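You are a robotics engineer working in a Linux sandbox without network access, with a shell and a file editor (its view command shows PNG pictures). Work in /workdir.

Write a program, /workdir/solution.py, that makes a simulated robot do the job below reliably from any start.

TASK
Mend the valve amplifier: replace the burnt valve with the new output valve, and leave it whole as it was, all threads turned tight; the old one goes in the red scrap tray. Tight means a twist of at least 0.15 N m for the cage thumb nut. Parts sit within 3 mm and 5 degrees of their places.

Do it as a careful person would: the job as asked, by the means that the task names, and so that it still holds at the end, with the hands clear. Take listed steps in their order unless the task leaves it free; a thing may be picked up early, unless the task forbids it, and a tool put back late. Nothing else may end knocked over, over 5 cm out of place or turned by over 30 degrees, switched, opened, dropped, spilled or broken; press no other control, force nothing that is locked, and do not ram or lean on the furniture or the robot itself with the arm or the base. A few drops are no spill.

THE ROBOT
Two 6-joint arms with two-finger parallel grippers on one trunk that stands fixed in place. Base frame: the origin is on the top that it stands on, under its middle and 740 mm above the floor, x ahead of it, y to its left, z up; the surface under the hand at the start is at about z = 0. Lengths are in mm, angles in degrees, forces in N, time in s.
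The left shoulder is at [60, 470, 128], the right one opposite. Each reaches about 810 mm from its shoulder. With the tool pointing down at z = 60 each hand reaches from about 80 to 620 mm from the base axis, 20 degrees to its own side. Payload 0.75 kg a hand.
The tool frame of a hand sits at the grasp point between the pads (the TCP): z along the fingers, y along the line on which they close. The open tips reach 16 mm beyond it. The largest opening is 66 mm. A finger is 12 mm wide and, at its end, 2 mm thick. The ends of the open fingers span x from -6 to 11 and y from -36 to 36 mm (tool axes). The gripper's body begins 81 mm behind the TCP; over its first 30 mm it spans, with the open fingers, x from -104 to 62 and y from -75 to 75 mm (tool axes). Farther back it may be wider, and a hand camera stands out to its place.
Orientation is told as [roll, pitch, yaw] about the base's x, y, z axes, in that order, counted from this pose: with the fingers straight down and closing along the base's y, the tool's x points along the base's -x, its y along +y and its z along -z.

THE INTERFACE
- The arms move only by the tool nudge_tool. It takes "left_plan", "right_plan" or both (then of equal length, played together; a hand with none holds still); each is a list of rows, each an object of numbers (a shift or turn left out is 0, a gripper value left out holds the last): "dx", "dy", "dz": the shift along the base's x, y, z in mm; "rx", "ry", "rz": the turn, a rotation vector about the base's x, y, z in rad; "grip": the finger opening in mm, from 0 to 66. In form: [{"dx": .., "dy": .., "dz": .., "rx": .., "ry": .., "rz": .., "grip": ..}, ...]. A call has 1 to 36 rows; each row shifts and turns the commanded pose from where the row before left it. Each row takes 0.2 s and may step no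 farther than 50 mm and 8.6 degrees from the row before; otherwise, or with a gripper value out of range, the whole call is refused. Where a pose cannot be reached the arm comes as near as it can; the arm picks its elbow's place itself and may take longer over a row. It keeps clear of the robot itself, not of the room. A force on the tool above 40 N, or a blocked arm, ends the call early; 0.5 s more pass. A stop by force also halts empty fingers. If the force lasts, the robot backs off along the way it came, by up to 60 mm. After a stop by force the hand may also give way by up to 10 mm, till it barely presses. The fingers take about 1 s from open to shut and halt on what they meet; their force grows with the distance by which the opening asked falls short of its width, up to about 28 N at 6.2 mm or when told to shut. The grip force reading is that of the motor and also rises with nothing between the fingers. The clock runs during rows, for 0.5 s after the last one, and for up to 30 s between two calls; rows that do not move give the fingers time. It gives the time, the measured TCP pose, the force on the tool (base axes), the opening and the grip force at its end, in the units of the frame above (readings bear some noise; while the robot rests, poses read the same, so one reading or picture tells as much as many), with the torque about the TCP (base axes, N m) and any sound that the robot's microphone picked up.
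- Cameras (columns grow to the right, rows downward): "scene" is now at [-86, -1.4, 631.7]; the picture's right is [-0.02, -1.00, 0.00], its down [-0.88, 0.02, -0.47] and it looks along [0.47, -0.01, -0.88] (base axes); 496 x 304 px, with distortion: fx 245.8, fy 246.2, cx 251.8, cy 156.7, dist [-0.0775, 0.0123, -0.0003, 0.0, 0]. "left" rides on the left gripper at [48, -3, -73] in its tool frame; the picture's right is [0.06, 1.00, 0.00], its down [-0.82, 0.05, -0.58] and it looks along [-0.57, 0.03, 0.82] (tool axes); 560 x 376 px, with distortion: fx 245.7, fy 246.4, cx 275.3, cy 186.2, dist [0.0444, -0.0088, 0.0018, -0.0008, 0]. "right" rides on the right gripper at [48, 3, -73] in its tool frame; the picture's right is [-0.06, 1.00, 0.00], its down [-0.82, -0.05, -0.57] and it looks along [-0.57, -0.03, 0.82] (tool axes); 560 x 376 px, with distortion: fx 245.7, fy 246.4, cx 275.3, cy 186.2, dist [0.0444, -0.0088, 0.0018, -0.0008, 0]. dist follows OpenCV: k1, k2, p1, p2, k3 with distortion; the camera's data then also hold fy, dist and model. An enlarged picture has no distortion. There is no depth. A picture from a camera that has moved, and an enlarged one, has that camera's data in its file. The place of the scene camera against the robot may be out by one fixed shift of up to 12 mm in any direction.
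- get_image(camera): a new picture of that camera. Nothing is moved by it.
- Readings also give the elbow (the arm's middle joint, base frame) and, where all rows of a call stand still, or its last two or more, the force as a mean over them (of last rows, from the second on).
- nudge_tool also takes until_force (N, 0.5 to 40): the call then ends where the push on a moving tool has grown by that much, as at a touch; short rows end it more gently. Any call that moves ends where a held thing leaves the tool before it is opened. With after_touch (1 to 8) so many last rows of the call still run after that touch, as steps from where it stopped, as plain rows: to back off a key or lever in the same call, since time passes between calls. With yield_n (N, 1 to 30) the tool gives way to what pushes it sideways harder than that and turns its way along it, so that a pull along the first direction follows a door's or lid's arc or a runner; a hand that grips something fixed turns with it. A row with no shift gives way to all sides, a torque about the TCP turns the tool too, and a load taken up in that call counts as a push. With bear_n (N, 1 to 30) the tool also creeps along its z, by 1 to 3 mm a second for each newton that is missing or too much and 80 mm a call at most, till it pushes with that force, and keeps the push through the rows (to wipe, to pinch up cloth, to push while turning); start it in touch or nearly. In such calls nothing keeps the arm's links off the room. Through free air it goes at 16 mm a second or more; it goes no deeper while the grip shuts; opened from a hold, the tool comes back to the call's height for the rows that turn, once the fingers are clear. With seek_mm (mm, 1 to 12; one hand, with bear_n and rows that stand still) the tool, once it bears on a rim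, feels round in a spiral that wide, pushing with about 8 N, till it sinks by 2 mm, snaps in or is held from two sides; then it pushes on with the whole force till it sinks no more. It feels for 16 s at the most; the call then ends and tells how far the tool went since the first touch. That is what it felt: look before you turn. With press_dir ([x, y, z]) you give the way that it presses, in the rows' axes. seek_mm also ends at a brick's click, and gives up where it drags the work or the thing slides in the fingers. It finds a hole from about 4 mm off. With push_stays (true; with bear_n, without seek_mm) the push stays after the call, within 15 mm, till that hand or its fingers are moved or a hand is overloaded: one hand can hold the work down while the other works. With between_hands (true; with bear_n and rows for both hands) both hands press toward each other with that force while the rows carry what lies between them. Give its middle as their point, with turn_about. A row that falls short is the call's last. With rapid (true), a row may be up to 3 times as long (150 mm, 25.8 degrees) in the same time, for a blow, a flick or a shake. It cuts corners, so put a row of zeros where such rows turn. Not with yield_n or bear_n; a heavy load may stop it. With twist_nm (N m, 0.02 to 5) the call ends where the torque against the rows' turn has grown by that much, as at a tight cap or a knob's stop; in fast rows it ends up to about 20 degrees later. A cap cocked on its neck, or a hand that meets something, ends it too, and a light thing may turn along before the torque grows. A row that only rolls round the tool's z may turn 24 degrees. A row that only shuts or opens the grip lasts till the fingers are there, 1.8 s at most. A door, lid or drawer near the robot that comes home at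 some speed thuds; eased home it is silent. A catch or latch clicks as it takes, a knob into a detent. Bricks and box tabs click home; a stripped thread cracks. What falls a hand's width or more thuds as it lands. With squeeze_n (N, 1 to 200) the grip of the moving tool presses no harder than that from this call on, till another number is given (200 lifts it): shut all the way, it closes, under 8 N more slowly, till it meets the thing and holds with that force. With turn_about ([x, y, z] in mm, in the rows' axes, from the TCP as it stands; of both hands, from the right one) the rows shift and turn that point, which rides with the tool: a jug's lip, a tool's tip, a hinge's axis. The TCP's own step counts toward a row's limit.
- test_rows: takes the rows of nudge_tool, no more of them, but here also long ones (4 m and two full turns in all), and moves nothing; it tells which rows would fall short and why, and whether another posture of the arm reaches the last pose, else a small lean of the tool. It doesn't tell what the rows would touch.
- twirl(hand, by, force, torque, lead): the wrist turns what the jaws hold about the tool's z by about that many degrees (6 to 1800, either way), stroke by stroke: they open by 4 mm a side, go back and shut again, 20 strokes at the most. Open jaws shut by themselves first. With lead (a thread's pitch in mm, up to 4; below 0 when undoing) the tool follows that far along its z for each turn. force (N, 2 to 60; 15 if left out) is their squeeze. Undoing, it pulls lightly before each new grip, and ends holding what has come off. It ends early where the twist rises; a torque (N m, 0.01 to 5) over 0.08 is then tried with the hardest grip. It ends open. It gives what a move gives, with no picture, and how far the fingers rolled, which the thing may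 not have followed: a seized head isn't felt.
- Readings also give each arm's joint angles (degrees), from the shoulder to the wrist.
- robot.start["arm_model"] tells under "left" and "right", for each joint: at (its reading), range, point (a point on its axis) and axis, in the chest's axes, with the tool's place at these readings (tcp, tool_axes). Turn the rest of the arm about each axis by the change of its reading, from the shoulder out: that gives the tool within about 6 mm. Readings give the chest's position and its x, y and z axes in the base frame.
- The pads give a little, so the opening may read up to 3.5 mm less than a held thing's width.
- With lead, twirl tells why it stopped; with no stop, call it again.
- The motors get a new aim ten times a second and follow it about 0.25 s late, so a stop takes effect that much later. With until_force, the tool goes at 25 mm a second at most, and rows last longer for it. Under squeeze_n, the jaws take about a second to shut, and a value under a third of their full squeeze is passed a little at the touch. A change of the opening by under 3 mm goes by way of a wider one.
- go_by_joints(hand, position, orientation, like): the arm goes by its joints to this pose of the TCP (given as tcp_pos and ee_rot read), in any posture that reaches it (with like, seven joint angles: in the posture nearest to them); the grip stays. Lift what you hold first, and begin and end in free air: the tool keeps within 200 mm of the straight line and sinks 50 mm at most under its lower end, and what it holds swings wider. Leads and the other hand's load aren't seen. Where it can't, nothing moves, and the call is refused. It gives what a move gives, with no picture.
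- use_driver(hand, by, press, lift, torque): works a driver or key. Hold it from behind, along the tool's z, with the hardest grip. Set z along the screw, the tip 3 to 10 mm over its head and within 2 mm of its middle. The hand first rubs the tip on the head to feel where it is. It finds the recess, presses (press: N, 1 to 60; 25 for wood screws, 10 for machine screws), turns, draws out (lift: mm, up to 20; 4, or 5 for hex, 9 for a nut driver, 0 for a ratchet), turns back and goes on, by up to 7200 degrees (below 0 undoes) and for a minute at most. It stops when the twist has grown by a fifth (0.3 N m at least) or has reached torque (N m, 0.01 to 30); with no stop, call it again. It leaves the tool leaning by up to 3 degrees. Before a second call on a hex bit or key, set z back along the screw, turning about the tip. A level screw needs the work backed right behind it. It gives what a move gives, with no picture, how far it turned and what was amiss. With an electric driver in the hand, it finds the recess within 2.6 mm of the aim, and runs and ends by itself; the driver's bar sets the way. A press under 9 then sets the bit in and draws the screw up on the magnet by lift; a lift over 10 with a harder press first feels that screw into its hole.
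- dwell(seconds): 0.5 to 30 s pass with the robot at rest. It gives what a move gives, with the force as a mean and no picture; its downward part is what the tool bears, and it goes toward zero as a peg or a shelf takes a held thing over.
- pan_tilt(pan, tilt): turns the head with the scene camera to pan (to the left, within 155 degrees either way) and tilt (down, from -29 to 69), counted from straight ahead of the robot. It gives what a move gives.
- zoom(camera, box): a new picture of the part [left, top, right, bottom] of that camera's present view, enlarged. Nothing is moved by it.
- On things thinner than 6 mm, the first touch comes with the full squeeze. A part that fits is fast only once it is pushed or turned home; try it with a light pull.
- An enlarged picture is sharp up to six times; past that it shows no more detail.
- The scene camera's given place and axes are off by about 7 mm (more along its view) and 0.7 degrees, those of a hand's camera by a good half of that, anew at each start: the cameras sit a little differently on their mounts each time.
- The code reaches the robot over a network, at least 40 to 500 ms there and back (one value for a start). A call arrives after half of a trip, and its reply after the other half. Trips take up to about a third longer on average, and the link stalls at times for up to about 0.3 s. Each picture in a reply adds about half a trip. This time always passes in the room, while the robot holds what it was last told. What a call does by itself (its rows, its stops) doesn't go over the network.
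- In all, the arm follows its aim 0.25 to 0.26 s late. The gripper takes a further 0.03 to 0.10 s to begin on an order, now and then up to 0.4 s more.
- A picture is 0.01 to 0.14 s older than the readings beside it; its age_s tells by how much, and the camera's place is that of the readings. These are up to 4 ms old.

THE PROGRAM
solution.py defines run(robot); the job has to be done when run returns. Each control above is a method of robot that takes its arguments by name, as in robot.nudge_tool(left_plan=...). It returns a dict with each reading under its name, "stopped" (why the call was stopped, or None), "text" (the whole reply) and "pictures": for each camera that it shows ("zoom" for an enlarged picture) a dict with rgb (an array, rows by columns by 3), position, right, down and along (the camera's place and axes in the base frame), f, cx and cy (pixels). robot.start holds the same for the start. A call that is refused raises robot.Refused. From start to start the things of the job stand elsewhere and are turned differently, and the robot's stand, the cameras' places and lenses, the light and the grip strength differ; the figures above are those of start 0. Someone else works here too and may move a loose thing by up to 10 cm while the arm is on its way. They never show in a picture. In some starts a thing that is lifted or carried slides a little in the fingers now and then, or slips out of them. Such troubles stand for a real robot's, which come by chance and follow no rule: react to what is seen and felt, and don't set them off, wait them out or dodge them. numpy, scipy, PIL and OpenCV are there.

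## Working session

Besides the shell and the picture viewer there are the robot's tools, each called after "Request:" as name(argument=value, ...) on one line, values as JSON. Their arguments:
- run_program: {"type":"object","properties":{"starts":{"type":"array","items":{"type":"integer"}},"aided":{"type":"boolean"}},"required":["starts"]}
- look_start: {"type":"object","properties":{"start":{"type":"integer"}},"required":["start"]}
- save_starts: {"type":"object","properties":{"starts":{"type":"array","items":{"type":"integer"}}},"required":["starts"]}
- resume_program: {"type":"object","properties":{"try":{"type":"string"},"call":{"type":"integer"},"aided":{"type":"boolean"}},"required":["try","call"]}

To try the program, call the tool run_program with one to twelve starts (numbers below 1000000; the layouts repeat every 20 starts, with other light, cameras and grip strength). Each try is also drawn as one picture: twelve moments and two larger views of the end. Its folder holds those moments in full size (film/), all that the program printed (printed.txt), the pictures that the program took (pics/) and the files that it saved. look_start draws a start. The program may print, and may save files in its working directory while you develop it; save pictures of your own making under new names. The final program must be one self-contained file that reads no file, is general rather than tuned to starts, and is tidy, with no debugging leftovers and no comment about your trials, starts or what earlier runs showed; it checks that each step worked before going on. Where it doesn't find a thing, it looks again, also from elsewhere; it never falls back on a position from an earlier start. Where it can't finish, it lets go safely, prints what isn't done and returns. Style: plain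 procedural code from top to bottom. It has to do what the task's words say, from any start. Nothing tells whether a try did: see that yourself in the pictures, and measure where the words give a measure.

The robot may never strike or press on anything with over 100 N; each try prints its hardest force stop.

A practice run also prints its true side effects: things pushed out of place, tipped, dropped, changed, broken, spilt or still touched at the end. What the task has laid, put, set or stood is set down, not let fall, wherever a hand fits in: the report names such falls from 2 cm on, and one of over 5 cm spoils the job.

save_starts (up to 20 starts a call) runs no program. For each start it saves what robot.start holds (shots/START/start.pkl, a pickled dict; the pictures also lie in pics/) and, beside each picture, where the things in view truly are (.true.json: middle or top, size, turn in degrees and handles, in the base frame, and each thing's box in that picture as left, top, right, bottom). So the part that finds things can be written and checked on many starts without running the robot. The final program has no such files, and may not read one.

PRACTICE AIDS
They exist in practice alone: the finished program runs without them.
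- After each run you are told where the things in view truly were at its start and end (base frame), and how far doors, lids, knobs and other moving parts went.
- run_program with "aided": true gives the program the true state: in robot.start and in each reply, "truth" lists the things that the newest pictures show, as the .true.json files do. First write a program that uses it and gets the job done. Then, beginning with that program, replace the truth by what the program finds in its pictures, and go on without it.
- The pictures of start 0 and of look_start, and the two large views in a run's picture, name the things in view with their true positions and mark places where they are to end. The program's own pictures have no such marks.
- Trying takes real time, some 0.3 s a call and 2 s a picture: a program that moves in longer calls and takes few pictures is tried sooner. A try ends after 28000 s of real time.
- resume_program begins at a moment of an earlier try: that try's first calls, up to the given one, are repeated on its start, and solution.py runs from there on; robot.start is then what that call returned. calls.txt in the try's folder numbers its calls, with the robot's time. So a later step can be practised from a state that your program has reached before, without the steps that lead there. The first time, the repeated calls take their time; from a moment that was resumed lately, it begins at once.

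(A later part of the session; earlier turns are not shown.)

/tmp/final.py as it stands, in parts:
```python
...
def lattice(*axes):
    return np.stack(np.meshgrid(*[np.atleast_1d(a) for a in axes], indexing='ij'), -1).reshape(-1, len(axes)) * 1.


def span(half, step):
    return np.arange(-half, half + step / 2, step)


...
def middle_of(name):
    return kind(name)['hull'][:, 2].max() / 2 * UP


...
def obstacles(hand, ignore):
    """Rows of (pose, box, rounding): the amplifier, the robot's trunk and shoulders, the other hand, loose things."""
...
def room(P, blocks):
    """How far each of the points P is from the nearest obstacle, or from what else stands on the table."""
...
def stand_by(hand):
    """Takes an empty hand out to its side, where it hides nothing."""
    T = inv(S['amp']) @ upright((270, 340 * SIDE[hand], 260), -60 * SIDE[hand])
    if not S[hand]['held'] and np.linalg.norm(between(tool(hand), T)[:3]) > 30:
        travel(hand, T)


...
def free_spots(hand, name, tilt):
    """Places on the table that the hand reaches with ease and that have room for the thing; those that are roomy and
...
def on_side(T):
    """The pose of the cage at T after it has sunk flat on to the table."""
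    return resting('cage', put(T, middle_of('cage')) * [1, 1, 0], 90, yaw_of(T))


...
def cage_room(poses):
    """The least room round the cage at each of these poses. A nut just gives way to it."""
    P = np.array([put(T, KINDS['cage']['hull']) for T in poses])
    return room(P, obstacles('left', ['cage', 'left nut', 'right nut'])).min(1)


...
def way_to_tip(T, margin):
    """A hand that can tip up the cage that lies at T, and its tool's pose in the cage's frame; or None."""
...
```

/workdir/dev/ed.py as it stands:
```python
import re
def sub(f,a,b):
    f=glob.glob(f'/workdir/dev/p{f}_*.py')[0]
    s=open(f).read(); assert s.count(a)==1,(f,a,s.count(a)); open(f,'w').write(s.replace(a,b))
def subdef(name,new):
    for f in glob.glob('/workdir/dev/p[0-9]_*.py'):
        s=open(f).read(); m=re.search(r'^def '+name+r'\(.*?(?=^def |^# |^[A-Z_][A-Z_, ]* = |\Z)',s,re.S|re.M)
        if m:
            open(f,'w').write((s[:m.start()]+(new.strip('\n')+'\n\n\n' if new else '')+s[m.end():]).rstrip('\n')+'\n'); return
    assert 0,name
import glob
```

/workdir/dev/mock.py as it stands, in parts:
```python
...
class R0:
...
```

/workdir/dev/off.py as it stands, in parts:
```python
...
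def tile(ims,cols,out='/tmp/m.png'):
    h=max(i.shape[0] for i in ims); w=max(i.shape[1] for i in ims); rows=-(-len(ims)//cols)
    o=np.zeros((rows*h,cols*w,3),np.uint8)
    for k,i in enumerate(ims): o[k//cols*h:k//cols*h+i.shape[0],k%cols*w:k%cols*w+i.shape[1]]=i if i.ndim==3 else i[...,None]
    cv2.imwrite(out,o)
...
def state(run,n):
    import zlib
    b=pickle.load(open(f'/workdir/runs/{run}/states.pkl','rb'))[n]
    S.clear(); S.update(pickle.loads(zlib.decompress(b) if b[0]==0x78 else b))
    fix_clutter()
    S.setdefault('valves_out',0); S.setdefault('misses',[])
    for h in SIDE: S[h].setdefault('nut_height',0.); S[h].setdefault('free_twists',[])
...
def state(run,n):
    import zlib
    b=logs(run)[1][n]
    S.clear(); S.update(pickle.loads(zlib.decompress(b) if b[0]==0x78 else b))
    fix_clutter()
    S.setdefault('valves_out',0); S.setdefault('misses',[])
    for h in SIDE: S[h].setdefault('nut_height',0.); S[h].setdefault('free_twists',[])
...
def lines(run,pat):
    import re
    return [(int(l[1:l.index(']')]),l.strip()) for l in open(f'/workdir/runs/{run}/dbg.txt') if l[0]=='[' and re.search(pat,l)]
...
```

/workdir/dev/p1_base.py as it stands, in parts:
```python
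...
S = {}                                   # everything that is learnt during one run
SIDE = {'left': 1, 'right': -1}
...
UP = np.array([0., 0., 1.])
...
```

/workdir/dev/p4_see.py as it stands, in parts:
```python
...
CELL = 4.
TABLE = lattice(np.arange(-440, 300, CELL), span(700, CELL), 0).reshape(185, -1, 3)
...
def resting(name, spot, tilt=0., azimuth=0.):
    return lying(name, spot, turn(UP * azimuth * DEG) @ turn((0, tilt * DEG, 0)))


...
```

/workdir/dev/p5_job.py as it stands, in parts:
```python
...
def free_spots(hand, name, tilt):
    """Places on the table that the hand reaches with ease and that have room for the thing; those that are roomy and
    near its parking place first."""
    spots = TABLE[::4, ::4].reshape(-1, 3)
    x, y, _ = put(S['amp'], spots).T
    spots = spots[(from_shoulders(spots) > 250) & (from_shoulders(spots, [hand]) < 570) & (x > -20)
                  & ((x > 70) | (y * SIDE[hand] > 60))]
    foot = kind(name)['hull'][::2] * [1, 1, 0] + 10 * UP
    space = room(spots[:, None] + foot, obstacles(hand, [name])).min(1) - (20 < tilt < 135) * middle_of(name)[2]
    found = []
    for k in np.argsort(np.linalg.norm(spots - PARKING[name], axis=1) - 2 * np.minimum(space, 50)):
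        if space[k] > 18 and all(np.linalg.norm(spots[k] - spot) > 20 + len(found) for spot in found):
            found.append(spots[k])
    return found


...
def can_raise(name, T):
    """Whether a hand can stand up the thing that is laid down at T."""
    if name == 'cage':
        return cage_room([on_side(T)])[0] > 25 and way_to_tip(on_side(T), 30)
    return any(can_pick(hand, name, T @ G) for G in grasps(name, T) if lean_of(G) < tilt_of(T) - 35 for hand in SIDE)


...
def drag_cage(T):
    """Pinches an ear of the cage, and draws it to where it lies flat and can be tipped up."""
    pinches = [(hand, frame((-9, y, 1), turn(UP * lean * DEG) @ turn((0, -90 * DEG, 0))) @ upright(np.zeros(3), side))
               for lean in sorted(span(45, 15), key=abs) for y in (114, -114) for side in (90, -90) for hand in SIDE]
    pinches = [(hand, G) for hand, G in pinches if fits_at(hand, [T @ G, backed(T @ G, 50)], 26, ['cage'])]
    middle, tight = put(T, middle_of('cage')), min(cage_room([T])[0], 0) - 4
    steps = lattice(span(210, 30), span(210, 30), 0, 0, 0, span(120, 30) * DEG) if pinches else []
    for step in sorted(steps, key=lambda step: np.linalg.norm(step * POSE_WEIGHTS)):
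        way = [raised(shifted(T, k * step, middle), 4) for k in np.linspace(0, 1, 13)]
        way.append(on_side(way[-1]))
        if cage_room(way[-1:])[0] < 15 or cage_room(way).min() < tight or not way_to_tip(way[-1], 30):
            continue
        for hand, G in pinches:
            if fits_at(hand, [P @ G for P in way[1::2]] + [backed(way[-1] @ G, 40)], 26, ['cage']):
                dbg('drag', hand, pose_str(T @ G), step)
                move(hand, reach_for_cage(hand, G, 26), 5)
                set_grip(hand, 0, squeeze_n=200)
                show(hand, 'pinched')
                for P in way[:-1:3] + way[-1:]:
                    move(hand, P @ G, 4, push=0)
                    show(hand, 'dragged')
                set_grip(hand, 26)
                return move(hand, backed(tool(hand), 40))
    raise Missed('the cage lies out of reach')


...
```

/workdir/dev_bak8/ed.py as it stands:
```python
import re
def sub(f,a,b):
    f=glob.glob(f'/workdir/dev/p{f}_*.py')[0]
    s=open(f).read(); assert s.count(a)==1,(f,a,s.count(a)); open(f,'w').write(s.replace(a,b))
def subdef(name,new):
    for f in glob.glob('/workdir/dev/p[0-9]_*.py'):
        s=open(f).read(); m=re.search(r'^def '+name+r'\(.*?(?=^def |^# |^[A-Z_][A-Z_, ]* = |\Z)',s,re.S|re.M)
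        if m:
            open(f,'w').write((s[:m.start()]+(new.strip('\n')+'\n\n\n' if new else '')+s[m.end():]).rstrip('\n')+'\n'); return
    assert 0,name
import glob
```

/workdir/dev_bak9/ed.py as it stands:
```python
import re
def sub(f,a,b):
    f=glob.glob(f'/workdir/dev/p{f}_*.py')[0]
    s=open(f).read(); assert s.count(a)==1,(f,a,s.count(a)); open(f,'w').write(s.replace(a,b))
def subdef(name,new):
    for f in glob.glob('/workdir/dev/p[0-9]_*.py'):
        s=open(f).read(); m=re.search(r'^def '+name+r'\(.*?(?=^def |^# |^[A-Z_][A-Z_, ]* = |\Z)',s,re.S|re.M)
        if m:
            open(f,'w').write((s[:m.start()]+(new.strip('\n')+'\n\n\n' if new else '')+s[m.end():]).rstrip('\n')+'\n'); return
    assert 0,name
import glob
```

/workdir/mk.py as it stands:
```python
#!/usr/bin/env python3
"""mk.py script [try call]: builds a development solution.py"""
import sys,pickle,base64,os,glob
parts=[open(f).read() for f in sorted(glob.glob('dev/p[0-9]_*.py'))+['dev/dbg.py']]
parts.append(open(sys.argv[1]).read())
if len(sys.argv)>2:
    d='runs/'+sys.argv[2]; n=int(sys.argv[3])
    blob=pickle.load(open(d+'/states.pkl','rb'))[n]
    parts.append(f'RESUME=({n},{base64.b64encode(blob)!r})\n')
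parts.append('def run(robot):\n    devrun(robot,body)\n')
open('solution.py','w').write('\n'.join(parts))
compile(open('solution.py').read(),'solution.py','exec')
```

```bash
cd /workdir; cat > /tmp/t6.py <<'E'
exec(open('/workdir/dev/mock.py').read())
ims=[]
for r in ('037_start409','037_start415'):
    n=lines(r,'STEP taking the cage')[0][0]; state(r,n); S['robot']=R0
    for h in SIDE: stand_by(h)
    print(r,S['amp'][:3,3],{k:v[:2,3].round() for k,v in S['at'].items()})
    P=TABLE+10*UP; d=room(P,obstacles('left',['cage']))
    im=np.dstack([np.clip(d*2,0,255)]*3).astype(np.uint8)
    for tilt,col in ((0,(0,255,0)),(130,(0,0,255))):
        for s in free_spots('left','cage',tilt):
            i,j=((s-TABLE[0,0])[:2]/CELL).astype(int); im[i-1:i+1,j-1+2*(tilt>0):j+1+2*(tilt>0)]=col
    for s in lattice(np.arange(-100,260,20),np.arange(160,640,20),0):
        ok=[cage_room([resting('cage',s,90,y)])[0]>15 and bool(way_to_tip(resting('cage',s,90,y),30)) for y in range(0,360,45)]
        i,j=((s-TABLE[0,0])[:2]/CELL).astype(int)
        if any(ok): im[i,j]=(255,0,0); im[i+1,j]=(255,0,0)
    ims.append(cv2.resize(im[::-1,::-1],None,fx=2.5,fy=2.5,interpolation=cv2.INTER_NEAREST))
tile(ims,2)
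E
rm -f /tmp/m.png; python3 /tmp/t6.py | cut -c1-400
```

```text
037_start409 [152.35  47.45   0.  ] {'cage': array([0., 0.]), 'burnt valve': array([0., 0.]), 'tray': array([  92., -273.]), 'new valve': array([-111.,   66.]), 'left nut': array([-25., 181.]), 'right nut': array([ -87., -188.])}
037_start415 [150.79 100.14   0.  ] {'cage': array([0., 0.]), 'burnt valve': array([0., 0.]), 'tray': array([  93., -275.]), 'new valve': array([-89., -10.]), 'left nut': array([-104.,  116.]), 'right nut': array([ -88., -203.])}
```

View /tmp/m.png

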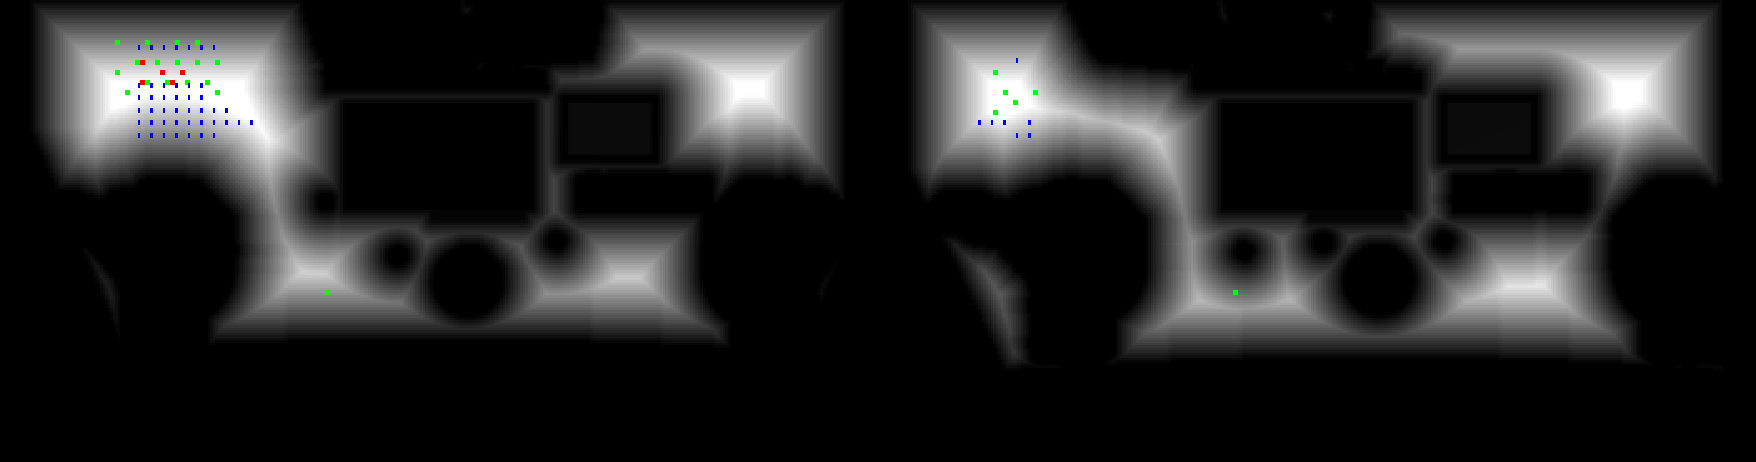

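```bash
cd /workdir; python3 - <<'E'
import glob; exec(open('/workdir/dev/ed.py').read())
sub(5,"    space = room(spots[:, None] + foot, obstacles(hand, [name])).min(1) - (20 < tilt < 135) * middle_of(name)[2]\n","    space = room(spots[:, None] + foot, obstacles(hand, [name])).min(1) - (20 < tilt < 110) * middle_of(name)[2]\n")
sub(5,"steps = lattice(span(210, 30), span(210, 30), 0","steps = lattice(span(210, 30), span(300, 30), 0")
sub(5,"not way_to_tip(way[-1], 30)","not way_to_tip(way[-1], 24)")
sub(5,"cage_room([on_side(T)])[0] > 25 and way_to_tip(on_side(T), 30)","cage_room([on_side(T)])[0] > 20 and way_to_tip(on_side(T), 24)")
E
(timeout 900 python3 -u /tmp/t4.py 1 > /tmp/t4.out 2>&1 &); ./mk.py dev/g4.py
```

```text
(no output)
```

Request:
run_program(starts=[400,402,403,404,407,408,409,411,413,416,417,419], aided=true)

```text
start 400: the program ran to its end; ended at 401 s after 154 calls; force stops 0; side effects: none; picture: runs/041_start400/film.png
truly, at the start (base frame, mm): valve cage middle [252.0, 50.0, 104.0], turned -90.0 degrees; output valve middle [252.0, 104.0, 100.0], turned -90.0 degrees; output valve middle [135.0, -181.0, 43.0], turned 143.0 degrees; rectifier valve middle [252.0, -4.0, 100.0], turned -90.0 degrees; cage thumb nut middle [252.0, 172.0, 68.0], turned -90.0 degrees; cage thumb nut middle [252.0, -72.0, 68.0], turned -90.0 degrees; burnt valve middle [252.0, 50.0, 100.0], turned -90.0 degrees; red scrap tray top [345.0, -225.0, 4.0], turned -90.0 degrees; amplifier chassis middle [293.0, 50.0, 62.0], turned -90.0 degrees; scrap tray middle [345.0, -225.0, 17.0], turned -90.0 degrees; valve holder middle [235.0, -270.0, 10.0], turned 0.0 degrees; leaflet middle [595.0, 81.0, 133.0], turned -95.0 degrees
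truly, at the end (base frame, mm): valve cage middle [310.0, 390.0, 48.0], turned -90.0 degrees; output valve middle [252.0, 104.0, 100.0], turned -90.0 degrees; output valve middle [135.0, -181.0, 43.0], turned 143.0 degrees; rectifier valve middle [252.0, -4.0, 100.0], turned -90.0 degrees; cage thumb nut middle [230.0, 263.0, 10.0], turned -55.0 degrees; cage thumb nut middle [244.0, -121.0, 10.0], turned 113.0 degrees; burnt valve middle [252.0, 50.0, 100.0], turned -90.0 degrees; red scrap tray top [345.0, -225.0, 4.0], turned -90.0 degrees; valve holder middle [235.0, -270.0, 10.0], turned 0.0 degrees; scrap tray middle [345.0, -225.0, 17.0], turned -90.0 degrees; amplifier chassis middle [293.0, 50.0, 62.0], turned -90.0 degrees
undoing the thumb nuts: the right nut slipped out of the fingers
The amplifier is mended.
off: the cage slipped out of the fingers
OK [([58.0, 340.0, 48.0], -90.0, 0)] 392.1

start 402: the program ran to its end; ended at 364 s after 161 calls; force stops 0; side effects: none; picture: runs/041_start402/film.png
truly, at the start (base frame, mm): valve cage middle [202.0, 100.0, 104.0], turned -90.0 degrees; output valve middle [202.0, 154.0, 100.0], turned -90.0 degrees; output valve middle [42.0, 138.0, 43.0], turned 111.0 degrees; rectifier valve middle [202.0, 46.0, 100.0], turned -90.0 degrees; cage thumb nut middle [202.0, 222.0, 68.0], turned -90.0 degrees; cage thumb nut middle [202.0, -22.0, 68.0], turned -90.0 degrees; burnt valve middle [202.0, 100.0, 100.0], turned -90.0 degrees; red scrap tray top [295.0, -175.0, 4.0], turned -90.0 degrees; amplifier chassis middle [243.0, 100.0, 62.0], turned -90.0 degrees; leaflet middle [524.0, 91.0, 133.0], turned -86.0 degrees; valve holder middle [185.0, -220.0, 10.0], turned 0.0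 degrees; scrap tray middle [295.0, -175.0, 17.0], turned -90.0 degrees
truly, at the end (base frame, mm): valve cage middle [337.0, 487.0, 48.0], turned -90.0 degrees; output valve middle [202.0, 154.0, 100.0], turned -90.0 degrees; output valve middle [42.0, 138.0, 43.0], turned 111.0 degrees; rectifier valve middle [202.0, 46.0, 100.0], turned -90.0 degrees; cage thumb nut middle [273.0, 312.0, 10.0], turned -64.0 degrees; cage thumb nut middle [112.0, -86.0, 10.0], turned -39.0 degrees; burnt valve middle [202.0, 100.0, 100.0], turned -90.0 degrees; red scrap tray top [295.0, -175.0, 4.0], turned -90.0 degrees; valve holder middle [185.0, -220.0, 10.0], turned 0.0 degrees; scrap tray middle [295.0, -175.0, 17.0], turned -90.0 degrees; amplifier chassis middle [243.0, 100.0, 62.0], turned -90.0 degrees; leaflet middle [524.0, 91.0, 133.0], turned -86.0 degrees
The amplifier is mended.
off: the cage slipped out of the fingers
OK [([135.0, 387.0, 48.0], -90.0, 0)] 358.2

start 403: the program ran to its end; ended at 443 s after 168 calls; force stops 0; side effects: none; picture: runs/041_start403/film.png
truly, at the start (base frame, mm): valve cage middle [252.0, 50.0, 104.0], turned -90.0 degrees; output valve middle [252.0, 104.0, 100.0], turned -90.0 degrees; output valve middle [114.0, 8.0, 43.0], turned 144.0 degrees; rectifier valve middle [252.0, -4.0, 100.0], turned -90.0 degrees; cage thumb nut middle [252.0, 172.0, 68.0], turned -90.0 degrees; cage thumb nut middle [252.0, -72.0, 68.0], turned -90.0 degrees; burnt valve middle [252.0, 50.0, 100.0], turned -90.0 degrees; red scrap tray top [345.0, -225.0, 4.0], turned -90.0 degrees; amplifier chassis middle [293.0, 50.0, 62.0], turned -90.0 degrees; scrap tray middle [345.0, -225.0, 17.0], turned -90.0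 degrees; leaflet middle [532.0, -54.0, 133.0], turned -89.0 degrees; valve holder middle [235.0, -270.0, 10.0], turned 0.0 degrees
truly, at the end (base frame, mm): valve cage middle [307.0, 390.0, 48.0], turned -90.0 degrees; output valve middle [252.0, 104.0, 100.0], turned -90.0 degrees; output valve middle [114.0, 8.0, 43.0], turned 144.0 degrees; rectifier valve middle [252.0, -4.0, 100.0], turned -90.0 degrees; cage thumb nut middle [227.0, 262.0, 10.0], turned 6.0 degrees; cage thumb nut middle [165.0, -139.0, 10.0], turned 0.0 degrees; burnt valve middle [252.0, 50.0, 100.0], turned -90.0 degrees; red scrap tray top [345.0, -225.0, 4.0], turned -90.0 degrees; valve holder middle [235.0, -270.0, 10.0], turned 0.0 degrees; scrap tray middle [345.0, -225.0, 17.0], turned -90.0 degrees; amplifier chassis middle [293.0, 50.0, 62.0], turned -90.0 degrees; leaflet middle [532.0, -54.0, 133.0], turned -89.0 degrees
The amplifier is mended.
off: the cage slipped out of the fingers
OK [([55.0, 340.0, 48.0], -90.0, 0)] 434.2

start 404: the program ran to its end; ended at 379 s after 171 calls; force stops 0; side effects: none; picture: runs/041_start404/film.png
truly, at the start (base frame, mm): valve cage middle [202.0, 100.0, 104.0], turned -90.0 degrees; output valve middle [202.0, 154.0, 100.0], turned -90.0 degrees; output valve middle [60.0, 93.0, 43.0], turned -83.0 degrees; rectifier valve middle [202.0, 46.0, 100.0], turned -90.0 degrees; cage thumb nut middle [202.0, 222.0, 68.0], turned -90.0 degrees; cage thumb nut middle [202.0, -22.0, 68.0], turned -90.0 degrees; burnt valve middle [202.0, 100.0, 100.0], turned -90.0 degrees; red scrap tray top [295.0, -175.0, 4.0], turned -90.0 degrees; amplifier chassis middle [243.0, 100.0, 62.0], turned -90.0 degrees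; leaflet middle [520.0, 64.0, 133.0], turned -82.0 degrees; valve holder middle [185.0, -220.0, 10.0], turned 0.0 degrees; scrap tray middle [295.0, -175.0, 17.0], turned -90.0 degrees
truly, at the end (base frame, mm): valve cage middle [354.0, 489.0, 48.0], turned -90.0 degrees; output valve middle [202.0, 154.0, 100.0], turned -90.0 degrees; output valve middle [60.0, 93.0, 43.0], turned -83.0 degrees; rectifier valve middle [202.0, 46.0, 100.0], turned -90.0 degrees; cage thumb nut middle [263.0, 410.0, 12.0], turned 142.0 degrees; cage thumb nut middle [116.0, -89.0, 10.0], turned 8.0 degrees; burnt valve middle [202.0, 100.0, 100.0], turned -90.0 degrees; red scrap tray top [295.0, -175.0, 4.0], turned -90.0 degrees; valve holder middle [185.0, -220.0, 10.0], turned 0.0 degrees; scrap tray middle [295.0, -175.0, 17.0], turned -90.0 degrees; amplifier chassis middle [243.0, 100.0, 62.0], turned -90.0 degrees; leaflet middle [520.0, 64.0, 133.0], turned -82.0 degrees
undoing the thumb nuts: the left nut slipped out of the fingers
The amplifier is mended.
off: the cage slipped out of the fingers
OK [([152.0, 389.0, 48.0], -90.0, 0)] 369.6

start 407: the program ran to its end; ended at 422 s after 167 calls; force stops 0; side effects: none; picture: runs/041_start407/film.png
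truly, at the start (base frame, mm): valve cage middle [152.0, 0.0, 104.0], turned -90.0 degrees; output valve middle [152.0, 54.0, 100.0], turned -90.0 degrees; output valve middle [41.0, -135.0, 43.0], turned 90.0 degrees; rectifier valve middle [152.0, -54.0, 100.0], turned -90.0 degrees; cage thumb nut middle [152.0, 122.0, 68.0], turned -90.0 degrees; cage thumb nut middle [152.0, -122.0, 68.0], turned -90.0 degrees; burnt valve middle [152.0, 0.0, 100.0], turned -90.0 degrees; red scrap tray top [245.0, -275.0, 4.0], turned -90.0 degrees; scrap tray middle [245.0, -275.0, 17.0], turned -90.0 degrees; valve holder middle [135.0, -320.0, 10.0], turned 0.0 degrees
truly, at the end (base frame, mm): valve cage middle [258.0, 324.0, 48.0], turned -90.0 degrees; output valve middle [152.0, 54.0, 100.0], turned -90.0 degrees; output valve middle [41.0, -135.0, 43.0], turned 90.0 degrees; rectifier valve middle [152.0, -54.0, 100.0], turned -90.0 degrees; cage thumb nut middle [129.0, 211.0, 10.0], turned -56.0 degrees; cage thumb nut middle [81.0, -189.0, 10.0], turned 0.0 degrees; burnt valve middle [152.0, 0.0, 100.0], turned -90.0 degrees; red scrap tray top [245.0, -275.0, 4.0], turned -90.0 degrees; scrap tray middle [245.0, -275.0, 17.0], turned -90.0 degrees; valve holder middle [135.0, -320.0, 10.0], turned 0.0 degrees; leaflet middle [454.0, 48.0, 133.0], turned -77.0 degrees; amplifier chassis middle [193.0, 0.0, 62.0], turned -90.0 degrees
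The amplifier is mended.
off: the cage slipped out of the fingers
OK [([106.0, 324.0, 48.0], -90.0, 0)] 413.1

start 408: the program ran to its end; ended at 394 s after 159 calls; force stops 0; side effects: none; picture: runs/041_start408/film.png
truly, at the start (base frame, mm): valve cage middle [202.0, 50.0, 104.0], turned -90.0 degrees; output valve middle [202.0, 104.0, 100.0], turned -90.0 degrees; output valve middle [5.0, -183.0, 43.0], turned 43.0 degrees; rectifier valve middle [202.0, -4.0, 100.0], turned -90.0 degrees; cage thumb nut middle [202.0, 172.0, 68.0], turned -90.0 degrees; cage thumb nut middle [202.0, -72.0, 68.0], turned -90.0 degrees; burnt valve middle [202.0, 50.0, 100.0], turned -90.0 degrees; red scrap tray top [295.0, -225.0, 4.0], turned -90.0 degrees; amplifier chassis middle [243.0, 50.0, 62.0], turned -90.0 degrees; scrap tray middle [295.0, -225.0, 17.0], turned -90.0 degrees; leaflet middle [514.0, -5.0, 133.0], turned -84.0 degrees; valve holder middle [185.0, -270.0, 10.0], turned 0.0 degrees
truly, at the end (base frame, mm): valve cage middle [307.0, 373.0, 48.0], turned -90.0 degrees; output valve middle [202.0, 104.0, 100.0], turned -90.0 degrees; output valve middle [5.0, -183.0, 43.0], turned 43.0 degrees; rectifier valve middle [202.0, -4.0, 100.0], turned -90.0 degrees; cage thumb nut middle [224.0, 263.0, 10.0], turned -102.0 degrees; cage thumb nut middle [114.0, -141.0, 10.0], turned -6.0 degrees; burnt valve middle [202.0, 50.0, 100.0], turned -90.0 degrees; red scrap tray top [295.0, -225.0, 4.0], turned -90.0 degrees; valve holder middle [185.0, -270.0, 10.0], turned 0.0 degrees; scrap tray middle [295.0, -225.0, 17.0], turned -90.0 degrees; amplifier chassis middle [243.0, 50.0, 62.0], turned -90.0 degrees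; leaflet middle [514.0, -5.0, 133.0], turned -84.0 degrees
The amplifier is mended.
off: the cage slipped out of the fingers
OK [([105.0, 323.0, 48.0], -90.0, 0)] 382.5

start 409: the program ran to its end; ended at 679 s after 282 calls; force stops 1, the hardest at 41 N; side effects: none; picture: runs/041_start409/film.png
truly, at the start (base frame, mm): valve cage middle [152.0, 50.0, 104.0], turned -90.0 degrees; output valve middle [152.0, 104.0, 100.0], turned -90.0 degrees; output valve middle [41.0, 115.0, 43.0], turned 72.0 degrees; rectifier valve middle [152.0, -4.0, 100.0], turned -90.0 degrees; cage thumb nut middle [152.0, 172.0, 68.0], turned -90.0 degrees; cage thumb nut middle [152.0, -72.0, 68.0], turned -90.0 degrees; burnt valve middle [152.0, 50.0, 100.0], turned -90.0 degrees; red scrap tray top [245.0, -225.0, 4.0], turned -90.0 degrees; amplifier chassis middle [193.0, 50.0, 62.0], turned -90.0 degrees; leaflet middle [430.0, 23.0, 133.0], turned -86.0 degrees; scrap tray middle [245.0, -225.0, 17.0], turned -90.0 degrees; valve holder middle [135.0, -270.0, 10.0], turned 0.0 degrees
truly, at the end (base frame, mm): valve cage middle [349.0, 358.0, 27.0], turned -110.0 degrees; output valve middle [152.0, 104.0, 100.0], turned -90.0 degrees; output valve middle [41.0, 115.0, 43.0], turned 72.0 degrees; rectifier valve middle [152.0, -4.0, 100.0], turned -90.0 degrees; cage thumb nut middle [128.0, 230.0, 10.0], turned 90.0 degrees; cage thumb nut middle [65.0, -138.0, 10.0], turned -134.0 degrees; burnt valve middle [152.0, 50.0, 100.0], turned -90.0 degrees; red scrap tray top [245.0, -225.0, 4.0], turned -90.0 degrees; scrap tray middle [245.0, -225.0, 17.0], turned -90.0 degrees; valve holder middle [135.0, -270.0, 10.0], turned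 0.0 degrees; leaflet middle [430.0, 23.0, 133.0], turned -86.0 degrees; amplifier chassis middle [193.0, 50.0, 62.0], turned -90.0 degrees
The amplifier is mended.
off: the cage slipped out of the fingers
off: stopped in row 2 (left hand): the force on the tool passed its limit at 41 N (the readings are from after the stop); the commanded pose is now the measured one
off: there is no good grip on the cage
FAILED [([197.0, 308.0, 27.0], -110.0, 90)] 678.1

start 411: the program ran to its end; ended at 420 s after 173 calls; force stops 0; side effects: none; picture: runs/041_start411/film.png
truly, at the start (base frame, mm): valve cage middle [252.0, 50.0, 104.0], turned -90.0 degrees; output valve middle [252.0, 104.0, 100.0], turned -90.0 degrees; output valve middle [110.0, -11.0, 43.0], turned -134.0 degrees; rectifier valve middle [252.0, -4.0, 100.0], turned -90.0 degrees; cage thumb nut middle [252.0, 172.0, 68.0], turned -90.0 degrees; cage thumb nut middle [252.0, -72.0, 68.0], turned -90.0 degrees; burnt valve middle [252.0, 50.0, 100.0], turned -90.0 degrees; red scrap tray top [345.0, -225.0, 4.0], turned -90.0 degrees; amplifier chassis middle [293.0, 50.0, 62.0], turned -90.0 degrees; scrap tray middle [345.0, -225.0, 17.0], turned -90.0 degrees; valve holder middle [235.0, -270.0, 10.0], turned 0.0 degrees; leaflet middle [583.0, 143.0, 133.0], turned -91.0 degrees
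truly, at the end (base frame, mm): valve cage middle [251.0, 123.0, 142.0], turned -89.0 degrees; output valve middle [252.0, 104.0, 100.0], turned -90.0 degrees; output valve middle [110.0, -11.0, 43.0], turned -134.0 degrees; rectifier valve middle [252.0, -4.0, 100.0], turned -90.0 degrees; cage thumb nut middle [229.0, 261.0, 10.0], turned -55.0 degrees; cage thumb nut middle [164.0, -137.0, 10.0], turned 5.0 degrees; burnt valve middle [252.0, 50.0, 100.0], turned -90.0 degrees; red scrap tray top [345.0, -225.0, 4.0], turned -90.0 degrees; amplifier chassis middle [293.0, 50.0, 62.0], turned -90.0 degrees; valve holder middle [235.0, -270.0, 10.0], turned 0.0 degrees; scrap tray middle [345.0, -225.0, 17.0], turned -90.0 degrees; leaflet middle [583.0, 143.0, 133.0], turned -91.0 degrees
The amplifier is mended.
off: the cage slipped out of the fingers
off: the cage is not where it was
off: the cage is not where it was
FAILED [([-1.0, 73.0, 142.0], -89.0, 24)] 419.0

start 413: the program ran to its end; ended at 493 s after 245 calls; force stops 2, the hardest at 43 N; side effects: va cage is still touched; picture: runs/041_start413/film.png
truly, at the start (base frame, mm): valve cage middle [252.0, 100.0, 104.0], turned -90.0 degrees; output valve middle [252.0, 154.0, 100.0], turned -90.0 degrees; output valve middle [116.0, -114.0, 43.0], turned 74.0 degrees; rectifier valve middle [252.0, 46.0, 100.0], turned -90.0 degrees; cage thumb nut middle [252.0, 222.0, 68.0], turned -90.0 degrees; cage thumb nut middle [252.0, -22.0, 68.0], turned -90.0 degrees; burnt valve middle [252.0, 100.0, 100.0], turned -90.0 degrees; red scrap tray top [345.0, -175.0, 4.0], turned -90.0 degrees; amplifier chassis middle [293.0, 100.0, 62.0], turned -90.0 degrees; scrap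 tray middle [345.0, -175.0, 17.0], turned -90.0 degrees; valve holder middle [235.0, -220.0, 10.0], turned 0.0 degrees; leaflet middle [557.0, 191.0, 133.0], turned -106.0 degrees
truly, at the end (base frame, mm): valve cage middle [352.0, 371.0, 34.0], turned -122.0 degrees; output valve middle [252.0, 154.0, 100.0], turned -90.0 degrees; output valve middle [116.0, -114.0, 43.0], turned 74.0 degrees; rectifier valve middle [252.0, 46.0, 100.0], turned -90.0 degrees; cage thumb nut middle [235.0, 312.0, 10.0], turned 4.0 degrees; cage thumb nut middle [227.0, -89.0, 10.0], turned 131.0 degrees; burnt valve middle [252.0, 100.0, 100.0], turned -90.0 degrees; red scrap tray top [345.0, -175.0, 4.0], turned -90.0 degrees; valve holder middle [235.0, -220.0, 10.0], turned 0.0 degrees; amplifier chassis middle [293.0, 100.0, 62.0], turned -90.0 degrees; leaflet middle [557.0, 191.0, 133.0], turned -106.0 degrees; scrap tray middle [345.0, -175.0, 17.0], turned -90.0 degrees
The amplifier is mended.
off: the cage slipped out of the fingers
off: stopped in row 2 (left hand): the force on the tool passed its limit at 43 N (the readings are from after the stop); the commanded pose is now the measured one
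off: stopped in row 2 (left hand): the force on the tool passed its limit at 42 N (the readings are from after the stop); the commanded pose is now the measured one
FAILED [([100.0, 271.0, 34.0], -122.0, 81)] 492.8

start 416: the program ran to its end; ended at 387 s after 157 calls; force stops 0; side effects: none; picture: runs/041_start416/film.png
truly, at the start (base frame, mm): valve cage middle [202.0, 100.0, 104.0], turned -90.0 degrees; output valve middle [202.0, 154.0, 100.0], turned -90.0 degrees; output valve middle [85.0, 73.0, 43.0], turned 170.0 degrees; rectifier valve middle [202.0, 46.0, 100.0], turned -90.0 degrees; cage thumb nut middle [202.0, 222.0, 68.0], turned -90.0 degrees; cage thumb nut middle [202.0, -22.0, 68.0], turned -90.0 degrees; burnt valve middle [202.0, 100.0, 100.0], turned -90.0 degrees; red scrap tray top [295.0, -175.0, 4.0], turned -90.0 degrees; amplifier chassis middle [243.0, 100.0, 62.0], turned -90.0 degrees; leaflet middle [464.0, 39.0, 133.0], turned -92.0 degrees; valve holder middle [185.0, -220.0, 10.0], turned 0.0 degrees; scrap tray middle [295.0, -175.0, 17.0], turned -90.0 degrees
truly, at the end (base frame, mm): valve cage middle [340.0, 489.0, 48.0], turned -90.0 degrees; output valve middle [202.0, 154.0, 100.0], turned -90.0 degrees; output valve middle [85.0, 73.0, 43.0], turned 170.0 degrees; rectifier valve middle [202.0, 46.0, 100.0], turned -90.0 degrees; cage thumb nut middle [273.0, 312.0, 10.0], turned -125.0 degrees; cage thumb nut middle [112.0, -87.0, 10.0], turned -24.0 degrees; burnt valve middle [202.0, 100.0, 100.0], turned -90.0 degrees; red scrap tray top [295.0, -175.0, 4.0], turned -90.0 degrees; valve holder middle [185.0, -220.0, 10.0], turned 0.0 degrees; scrap tray middle [295.0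, -175.0, 17.0], turned -90.0 degrees; amplifier chassis middle [243.0, 100.0, 62.0], turned -90.0 degrees; leaflet middle [464.0, 39.0, 133.0], turned -92.0 degrees
The amplifier is mended.
off: the cage slipped out of the fingers
OK [([138.0, 389.0, 48.0], -90.0, 0)] 380.7

start 417: the program ran to its end; ended at 440 s after 158 calls; force stops 0; side effects: none; picture: runs/041_start417/film.png
truly, at the start (base frame, mm): valve cage middle [252.0, 50.0, 104.0], turned -90.0 degrees; output valve middle [252.0, 104.0, 100.0], turned -90.0 degrees; output valve middle [139.0, -160.0, 43.0], turned 107.0 degrees; rectifier valve middle [252.0, -4.0, 100.0], turned -90.0 degrees; cage thumb nut middle [252.0, 172.0, 68.0], turned -90.0 degrees; cage thumb nut middle [252.0, -72.0, 68.0], turned -90.0 degrees; burnt valve middle [252.0, 50.0, 100.0], turned -90.0 degrees; red scrap tray top [345.0, -225.0, 4.0], turned -90.0 degrees; amplifier chassis middle [293.0, 50.0, 62.0], turned -90.0 degrees; scrap tray middle [345.0, -225.0, 17.0], turned -90.0 degrees; valve holder middle [235.0, -270.0, 10.0], turned 0.0 degrees; leaflet middle [541.0, -75.0, 133.0], turned -86.0 degrees
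truly, at the end (base frame, mm): valve cage middle [308.0, 391.0, 48.0], turned -90.0 degrees; output valve middle [252.0, 104.0, 100.0], turned -90.0 degrees; output valve middle [139.0, -160.0, 43.0], turned 107.0 degrees; rectifier valve middle [252.0, -4.0, 100.0], turned -90.0 degrees; cage thumb nut middle [228.0, 262.0, 10.0], turned -55.0 degrees; cage thumb nut middle [229.0, -136.0, 10.0], turned 143.0 degrees; burnt valve middle [252.0, 50.0, 100.0], turned -90.0 degrees; red scrap tray top [345.0, -225.0, 4.0], turned -90.0 degrees; valve holder middle [235.0, -270.0, 10.0], turned 0.0 degrees; scrap tray middle [345.0, -225.0, 17.0], turned -90.0 degrees; amplifier chassis middle [293.0, 50.0, 62.0], turned -90.0 degrees; leaflet middle [541.0, -75.0, 133.0], turned -86.0 degrees
The amplifier is mended.
off: the cage slipped out of the fingers
OK [([56.0, 341.0, 48.0], -90.0, 0)] 429.3

start 419: the program ran to its end; ended at 452 s after 166 calls; force stops 0; side effects: none; picture: runs/041_start419/film.png
truly, at the start (base frame, mm): valve cage middle [152.0, 50.0, 104.0], turned -90.0 degrees; output valve middle [152.0, 104.0, 100.0], turned -90.0 degrees; output valve middle [28.0, -116.0, 43.0], turned 137.0 degrees; rectifier valve middle [152.0, -4.0, 100.0], turned -90.0 degrees; cage thumb nut middle [152.0, 172.0, 68.0], turned -90.0 degrees; cage thumb nut middle [152.0, -72.0, 68.0], turned -90.0 degrees; burnt valve middle [152.0, 50.0, 100.0], turned -90.0 degrees; red scrap tray top [245.0, -225.0, 4.0], turned -90.0 degrees; amplifier chassis middle [193.0, 50.0, 62.0], turned -90.0 degrees; scrap tray middle [245.0, -225.0, 17.0], turned -90.0 degrees; leaflet middle [486.0, 145.0, 133.0], turned -99.0 degrees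; valve holder middle [135.0, -270.0, 10.0], turned 0.0 degrees
truly, at the end (base frame, mm): valve cage middle [321.0, 423.0, 48.0], turned -90.0 degrees; output valve middle [152.0, 104.0, 100.0], turned -90.0 degrees; output valve middle [28.0, -116.0, 43.0], turned 137.0 degrees; rectifier valve middle [152.0, -4.0, 100.0], turned -90.0 degrees; cage thumb nut middle [173.0, 248.0, 10.0], turned 150.0 degrees; cage thumb nut middle [96.0, -137.0, 10.0], turned -69.0 degrees; burnt valve middle [152.0, 50.0, 100.0], turned -90.0 degrees; red scrap tray top [245.0, -225.0, 4.0], turned -90.0 degrees; scrap tray middle [245.0, -225.0, 17.0], turned -90.0 degrees; valve holder middle [135.0, -270.0, 10.0], turned 0.0 degrees; leaflet middle [486.0, 145.0, 133.0], turned -99.0 degrees; amplifier chassis middle [193.0, 50.0, 62.0], turned -90.0 degrees
The amplifier is mended.
off: the cage slipped out of the fingers
OK [([169.0, 373.0, 48.0], -90.0, 0)] 440.8
```

```bash
cd /workdir; tail -3 /tmp/t4.out; for s in 400 402 403 404 407 408 416 417 419; do echo $s $(grep -E "DROP" runs/041_start$s/dbg.txt | cut -c1-45) $(grep -E "CAGE" runs/041_start$s/dbg.txt | sed -n 2p| cut -c1-120); done; for s in 409 411 413; do echo == $s; awk '/DROP/{f=1} f' runs/041_start$s/dbg.txt | grep -E "DROP|CAGE|right cage|TROUBLE|drag |rearr|take|sight cage|touched|cage at" | cut -c1-170 | head -24; done
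```

```text
| 415 side [-94. 187.   0.] 90 -90 the cage lies out of reach 9
lean 130 [152. 498.] tip | 415 top [109. 363.   0.] 24 180 OK 10
26 30
400 [97] DROP [ 1.51 187.2 162.3 ] tilt [ 0.25 [112] CAGE [ 0.82 192.8 114.15] -89 33 [([0.0, 192.0, 115.0], -90.0, 33)]
402 [99] DROP [ -1.28 46.41 160.05] tilt [0.25 0 [114] CAGE [ -0.34 73.68 143.11] -91 24 [([0.0, 74.0, 142.0], -91.0, 24)]
403 [103] DROP [ 0.75 149.01 164.6 ] tilt [-0.22 [121] CAGE [ 8.05 132.83 120.74] -94 35 [([6.0, 125.0, 127.0], -90.0, 31)]
404 [108] DROP [ -0.92 68.77 161.96] tilt [-0.1 [123] CAGE [ -0.75 73.82 142.59] -90 24 [([-1.0, 74.0, 142.0], -90.0, 24)]
407 [103] DROP [ -0.49 183.56 164.84] tilt [-0.57 [118] CAGE [ 1.12 160.52 123.83] -91 39 [([1.0, 160.0, 124.0], -91.0, 39)]
408 [103] DROP [ 0.7 221.77 163.69] tilt [ 0.35 [118] CAGE [ 1.69 230.97 84.45] -91 16 [([1.0, 229.0, 85.0], -91.0, 17)]
416 [96] DROP [ -0.61 174.14 161.67] tilt [-0.32 [111] CAGE [ 0.49 145.71 126.68] -91 42 [([0.0, 145.0, 127.0], -91.0, 42)]
417 [99] DROP [ -1.77 182.33 164.7 ] tilt [-0.14 [114] CAGE [ 0.91 194.22 113.75] -90 33 [([0.0, 193.0, 114.0], -90.0, 33)]
419 [108] DROP [ 27.04 242.13 162.61] tilt [ 0.74 [123] CAGE [ 24.12 251.61 80.69] -88 14 [([24.0, 250.0, 80.0], -88.0, 14)]
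== 409
[92] DROP [ -1.72 206.78 163.33] tilt [-0.16  0.37] yaw -0.9
[94] TROUBLE off the cage slipped out of the fingers 
[107] cage at [ 84. 252.   0.] score 0.71 n 218 x [ 2.63  0.37 -2.46] [-1.84 -3.36 -1.16]
[108] cage at [ -0.42 208.56   0.  ] score 0.73 n 218 x [ 5.83  1.65 -4.51] [ 0.17 -2.44 -0.72]
[108] CAGE [ 79.5  242.75  43.09] -101 111 [([77.0, 239.0, 46.0], -102.0, 112)]
[114] cage at [ 79.5  242.75   0.  ] score 0.71 n 218 x [ 4.28  0.8  -6.3 ] [ 0.42 -4.26  0.39]
[115] cage at [ 84. 252.   0.] score 0.71 n 218 x [ 3.18  0.44 -1.12] [-2.3  -1.34 -1.41]
[116] cage at [ 36. 148.  56.] score 0.49 n 321 x [-0.11 -1.78  2.36] [-0.48 -1.54 -1.24]
[116] CAGE [ 79.9  243.19  42.23] -101 111 [([77.0, 239.0, 46.0], -102.0, 112)]
[122] cage at [ 79.9  243.19   0.  ] score 0.71 n 218 x [ 4.38  2.7  -4.34] [ 0.27 -2.82  0.65]
[123] cage at [ 84. 252.   0.] score 0.72 n 218 x [ 3.12  0.37 -1.02] [-2.33 -1.33 -1.42]
[123] CAGE [ 79.84 243.11  42.34] -101 111 [([77.0, 239.0, 46.0], -102.0, 112)]
[123] right cage [ 35.97 252.59  59.37] tilt [-15.46 -67.47] yaw -11.4 110.78 None [([77.0, 239.0, 46.0], -102.0, 112)]
[123] drag left [ 62.63 363.73  63.34] tilt [ 2.27 20.77] yaw 77.8 [120.  60.   0.   0.   0.   0.]
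[125] sight cage score 0.48 n 52 x [-5.9  -2.28  0.82] [ 0.06 -0.23 -1.87]
[143] cage at [184. 292.   0.] score 0.83 n 218 x [ 1.59  1.07 -0.88] [-0.4  -0.52 -0.4 ]
[143] CAGE [196.09 299.64  27.21] -102 89 [([196.0, 298.0, 27.0], -102.0, 90)]
[143] right cage [149.19 309.83  26.7 ] tilt [19.34 87.28] yaw -12.3 89.40 left [([196.0, 298.0, 27.0], -102.0, 90)]
[145] sight cage score 0.65 n 161 x [ 0.02 -0.17  0.32] [-0.07  0.54 -0.11]
[149] touched left 0 [-0.05  0.39 -1.28 -0.12 -0.47  0.2 ] [1.4, 0.3, 5.2]
[163] TROUBLE off stopped in row 2 (left hand): the force on the tool passed its limit at 41 N (the readings are from after the stop); the commanded pose is now the measu
[176] cage at [195.76 299.76   0.  ] score 0.82 n 218 x [ 2.19  2.   -1.37] [-1.67  0.32 -0.04]
[182] cage at [176.9  299.31   0.  ] score 0.84 n 218 x [ 2.38  2.31 -1.6 ] [-1.44 -3.73  0.15]
[182] CAGE [176.67 299.05  29.19] -108 90 [([177.0, 298.0, 27.0], -108.0, 90)]
== 411
[107] DROP [ -1.11  68.41 161.04] tilt [ 0.3  -0.02] yaw 0.3
[109] TROUBLE off the cage slipped out of the fingers 
[122] cage at [  8. 136.  56.] score 0.36 n 326 x [ 0.11 -1.59 -0.58] [-1.79 -2.3  -1.88]
[123] cage at [-1.84 69.03 56.  ] score 0.40 n 323 x [-2.91  7.92  0.56] [-3.39 -1.91 -0.53]
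[124] cage at [ 76. 192.   0.] score 0.72 n 321 x [ 1.56 -3.02  2.12] [-4.41 -5.47  3.02]
[125] cage at [ 0.  0. 56.] score 0.35 n 319 x [-3.08  9.14 -0.95] [-1.23 -2.31 -0.5 ]
[125] CAGE [ -5.34 117.66 134.85] -135 48 [([-1.0, 73.0, 142.0], -89.0, 24)]
[131] cage at [ -5.34 117.66  56.  ] score 0.36 n 300 x [ 0.78 -7.44 -1.47] [-0.06  0.92 -0.88]
[132] cage at [  8. 136.  56.] score 0.36 n 326 x [ 0.37 -1.63 -0.67] [-1.85 -2.37 -2.19]
[133] cage at [ 76. 192.   0.] score 0.71 n 321 x [ 1.59 -3.04  2.1 ] [-4.44 -5.48  2.99]
[133] CAGE [ -5.31 117.64 134.83] -135 48 [([-1.0, 73.0, 142.0], -89.0, 24)]
[139] cage at [ -5.31 117.64  56.  ] score 0.36 n 300 x [ 0.44 -7.63 -0.88] [-0.14  0.86 -0.88]
[140] cage at [  8. 136.  56.] score 0.36 n 324 x [ 0.05 -1.65 -0.62] [-1.83 -2.24 -1.89]
[141] cage at [ 76. 192.   0.] score 0.73 n 321 x [ 1.89 -3.03  1.79] [-4.79 -5.61  2.69]
[141] CAGE [ -5.01 117.65 134.52] -135 48 [([-1.0, 73.0, 142.0], -89.0, 24)]
[141] take cage left [ 26.01 131.68 164.7 ] tilt [-18.21  44.91] yaw -146.4
[143] sight cage score 0.25 n 207 x [  9.16 -14.43   0.36] [0.06 0.09 2.44]
[143] TROUBLE off the cage is not where it was 
[156] cage at [ -5.04 117.68  56.  ] score 0.76 n 314 x [-5.19  6.91  5.67] [-5.78 -1.26 -3.45]
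[162] cage at [-32.7   84.28  56.  ] score 0.36 n 307 x [-0.79 -0.79 -0.74] [-0.69  1.19 -0.13]
[163] cage at [  8. 136.  56.] score 0.37 n 312 x [-0.57  0.36 -1.76] [-0.72  1.28 -0.28]
[164] cage at [ 76. 192.   0.] score 0.73 n 321 x [ 1.96 -2.62  1.51] [-4.75 -5.59  2.7 ]
[164] CAGE [ -4.94 118.06 134.24] -135 48 [([-1.0, 73.0, 142.0], -89.0, 24)]
[170] cage at [ -4.94 118.06  56.  ] score 0.74 n 313 x [-4.98  6.52  5.33] [-6.25 -1.43 -3.94]
== 413
[108] DROP [  2.56 138.49 163.51] tilt [0.31 0.67] yaw 0.1
[110] TROUBLE off the cage slipped out of the fingers 
[124] cage at [ 48. 248.   0.] score 0.77 n 212 x [ 2.63  1.09 -3.24] [ 1.53 -1.86  1.6 ]
[124] CAGE [ 33.53 220.28  58.04] -88 90 [([34.0, 219.0, 59.0], -89.0, 90)]
[130] cage at [ 33.53 220.28   0.  ] score 0.77 n 212 x [ 3.93  3.61 -3.25] [ 1.53 -1.85  1.6 ]
[130] CAGE [ 33.36 220.39  58.04] -88 90 [([34.0, 219.0, 59.0], -89.0, 90)]
[136] cage at [ 33.36 220.39   0.  ] score 0.78 n 212 x [-0.08  1.21  1.23] [-0.41 -3.86  0.49]
[136] CAGE [ 34.16 220.78  57.  ] -88 90 [([34.0, 219.0, 59.0], -89.0, 90)]
[136] right cage [-13.82 219.31  57.06] tilt [-13.26 -89.34] yaw 1.8 90.07 None [([34.0, 219.0, 59.0], -89.0, 90)]
[136] drag left [-16.22 329.27  25.74] tilt [24.58  0.82] yaw 91.8 [60.   60.    0.    0.    0.   -0.52]
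[139] sight cage score 0.70 n 19 x [-0.92  0.23  0.25] [-0.03  0.03  0.32]
[160] cage at [ 80. 252.   0.] score 0.78 n 212 x [ 0.05 -0.41  0.34] [-0.73 -1.31 -0.64]
[160] CAGE [ 95.14 260.13  28.36] -121 90 [([96.0, 260.0, 27.0], -121.0, 90)]
[160] right cage [ 53.88 284.65  28.1 ] tilt [45.85 77.08] yaw -30.7 89.68 left [([96.0, 260.0, 27.0], -121.0, 90)]
[162] sight cage score 0.73 n 160 x [-0.23 -0.02 -0.64] [0.34 0.14 0.02]
[166] touched left 0 [ 0.68  0.01 -0.52  0.22 -0.02  0.24] [0.1, -1.8, 6.6]
[179] TROUBLE off stopped in row 2 (left hand): the force on the tool passed its limit at 43 N (the readings are from after the stop); the commanded pose is now the measu
[192] cage at [ 94.89 260.06   0.  ] score 0.79 n 210 x [ 4.24  3.46 -1.55] [ 0.38 -2.15  0.55]
[198] cage at [ 83.89 266.52   0.  ] score 0.80 n 210 x [ 2.34  2.52 -1.61] [-0.56  1.65  0.62]
[198] CAGE [ 83.97 266.56  28.56] -120 90 [([85.0, 266.0, 27.0], -120.0, 90)]
[204] cage at [ 83.97 266.56   0.  ] score 0.80 n 210 x [ 2.34  2.53 -1.6 ] [-0.57  1.65  0.61]
[204] CAGE [ 83.97 266.56  28.57] -120 90 [([85.0, 266.0, 27.0], -120.0, 90)]
[204] right cage [ 42.26 290.33  28.3 ] tilt [44.45 77.89] yaw -29.7 89.68 None [([85.0, 266.0, 27.0], -120.0, 90)]
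[204] drag left [ 99.52 388.9   37.47] tilt [-0.09 -0.32] yaw 60.3 [30.  0.  0.  0.  0.  0.]
```

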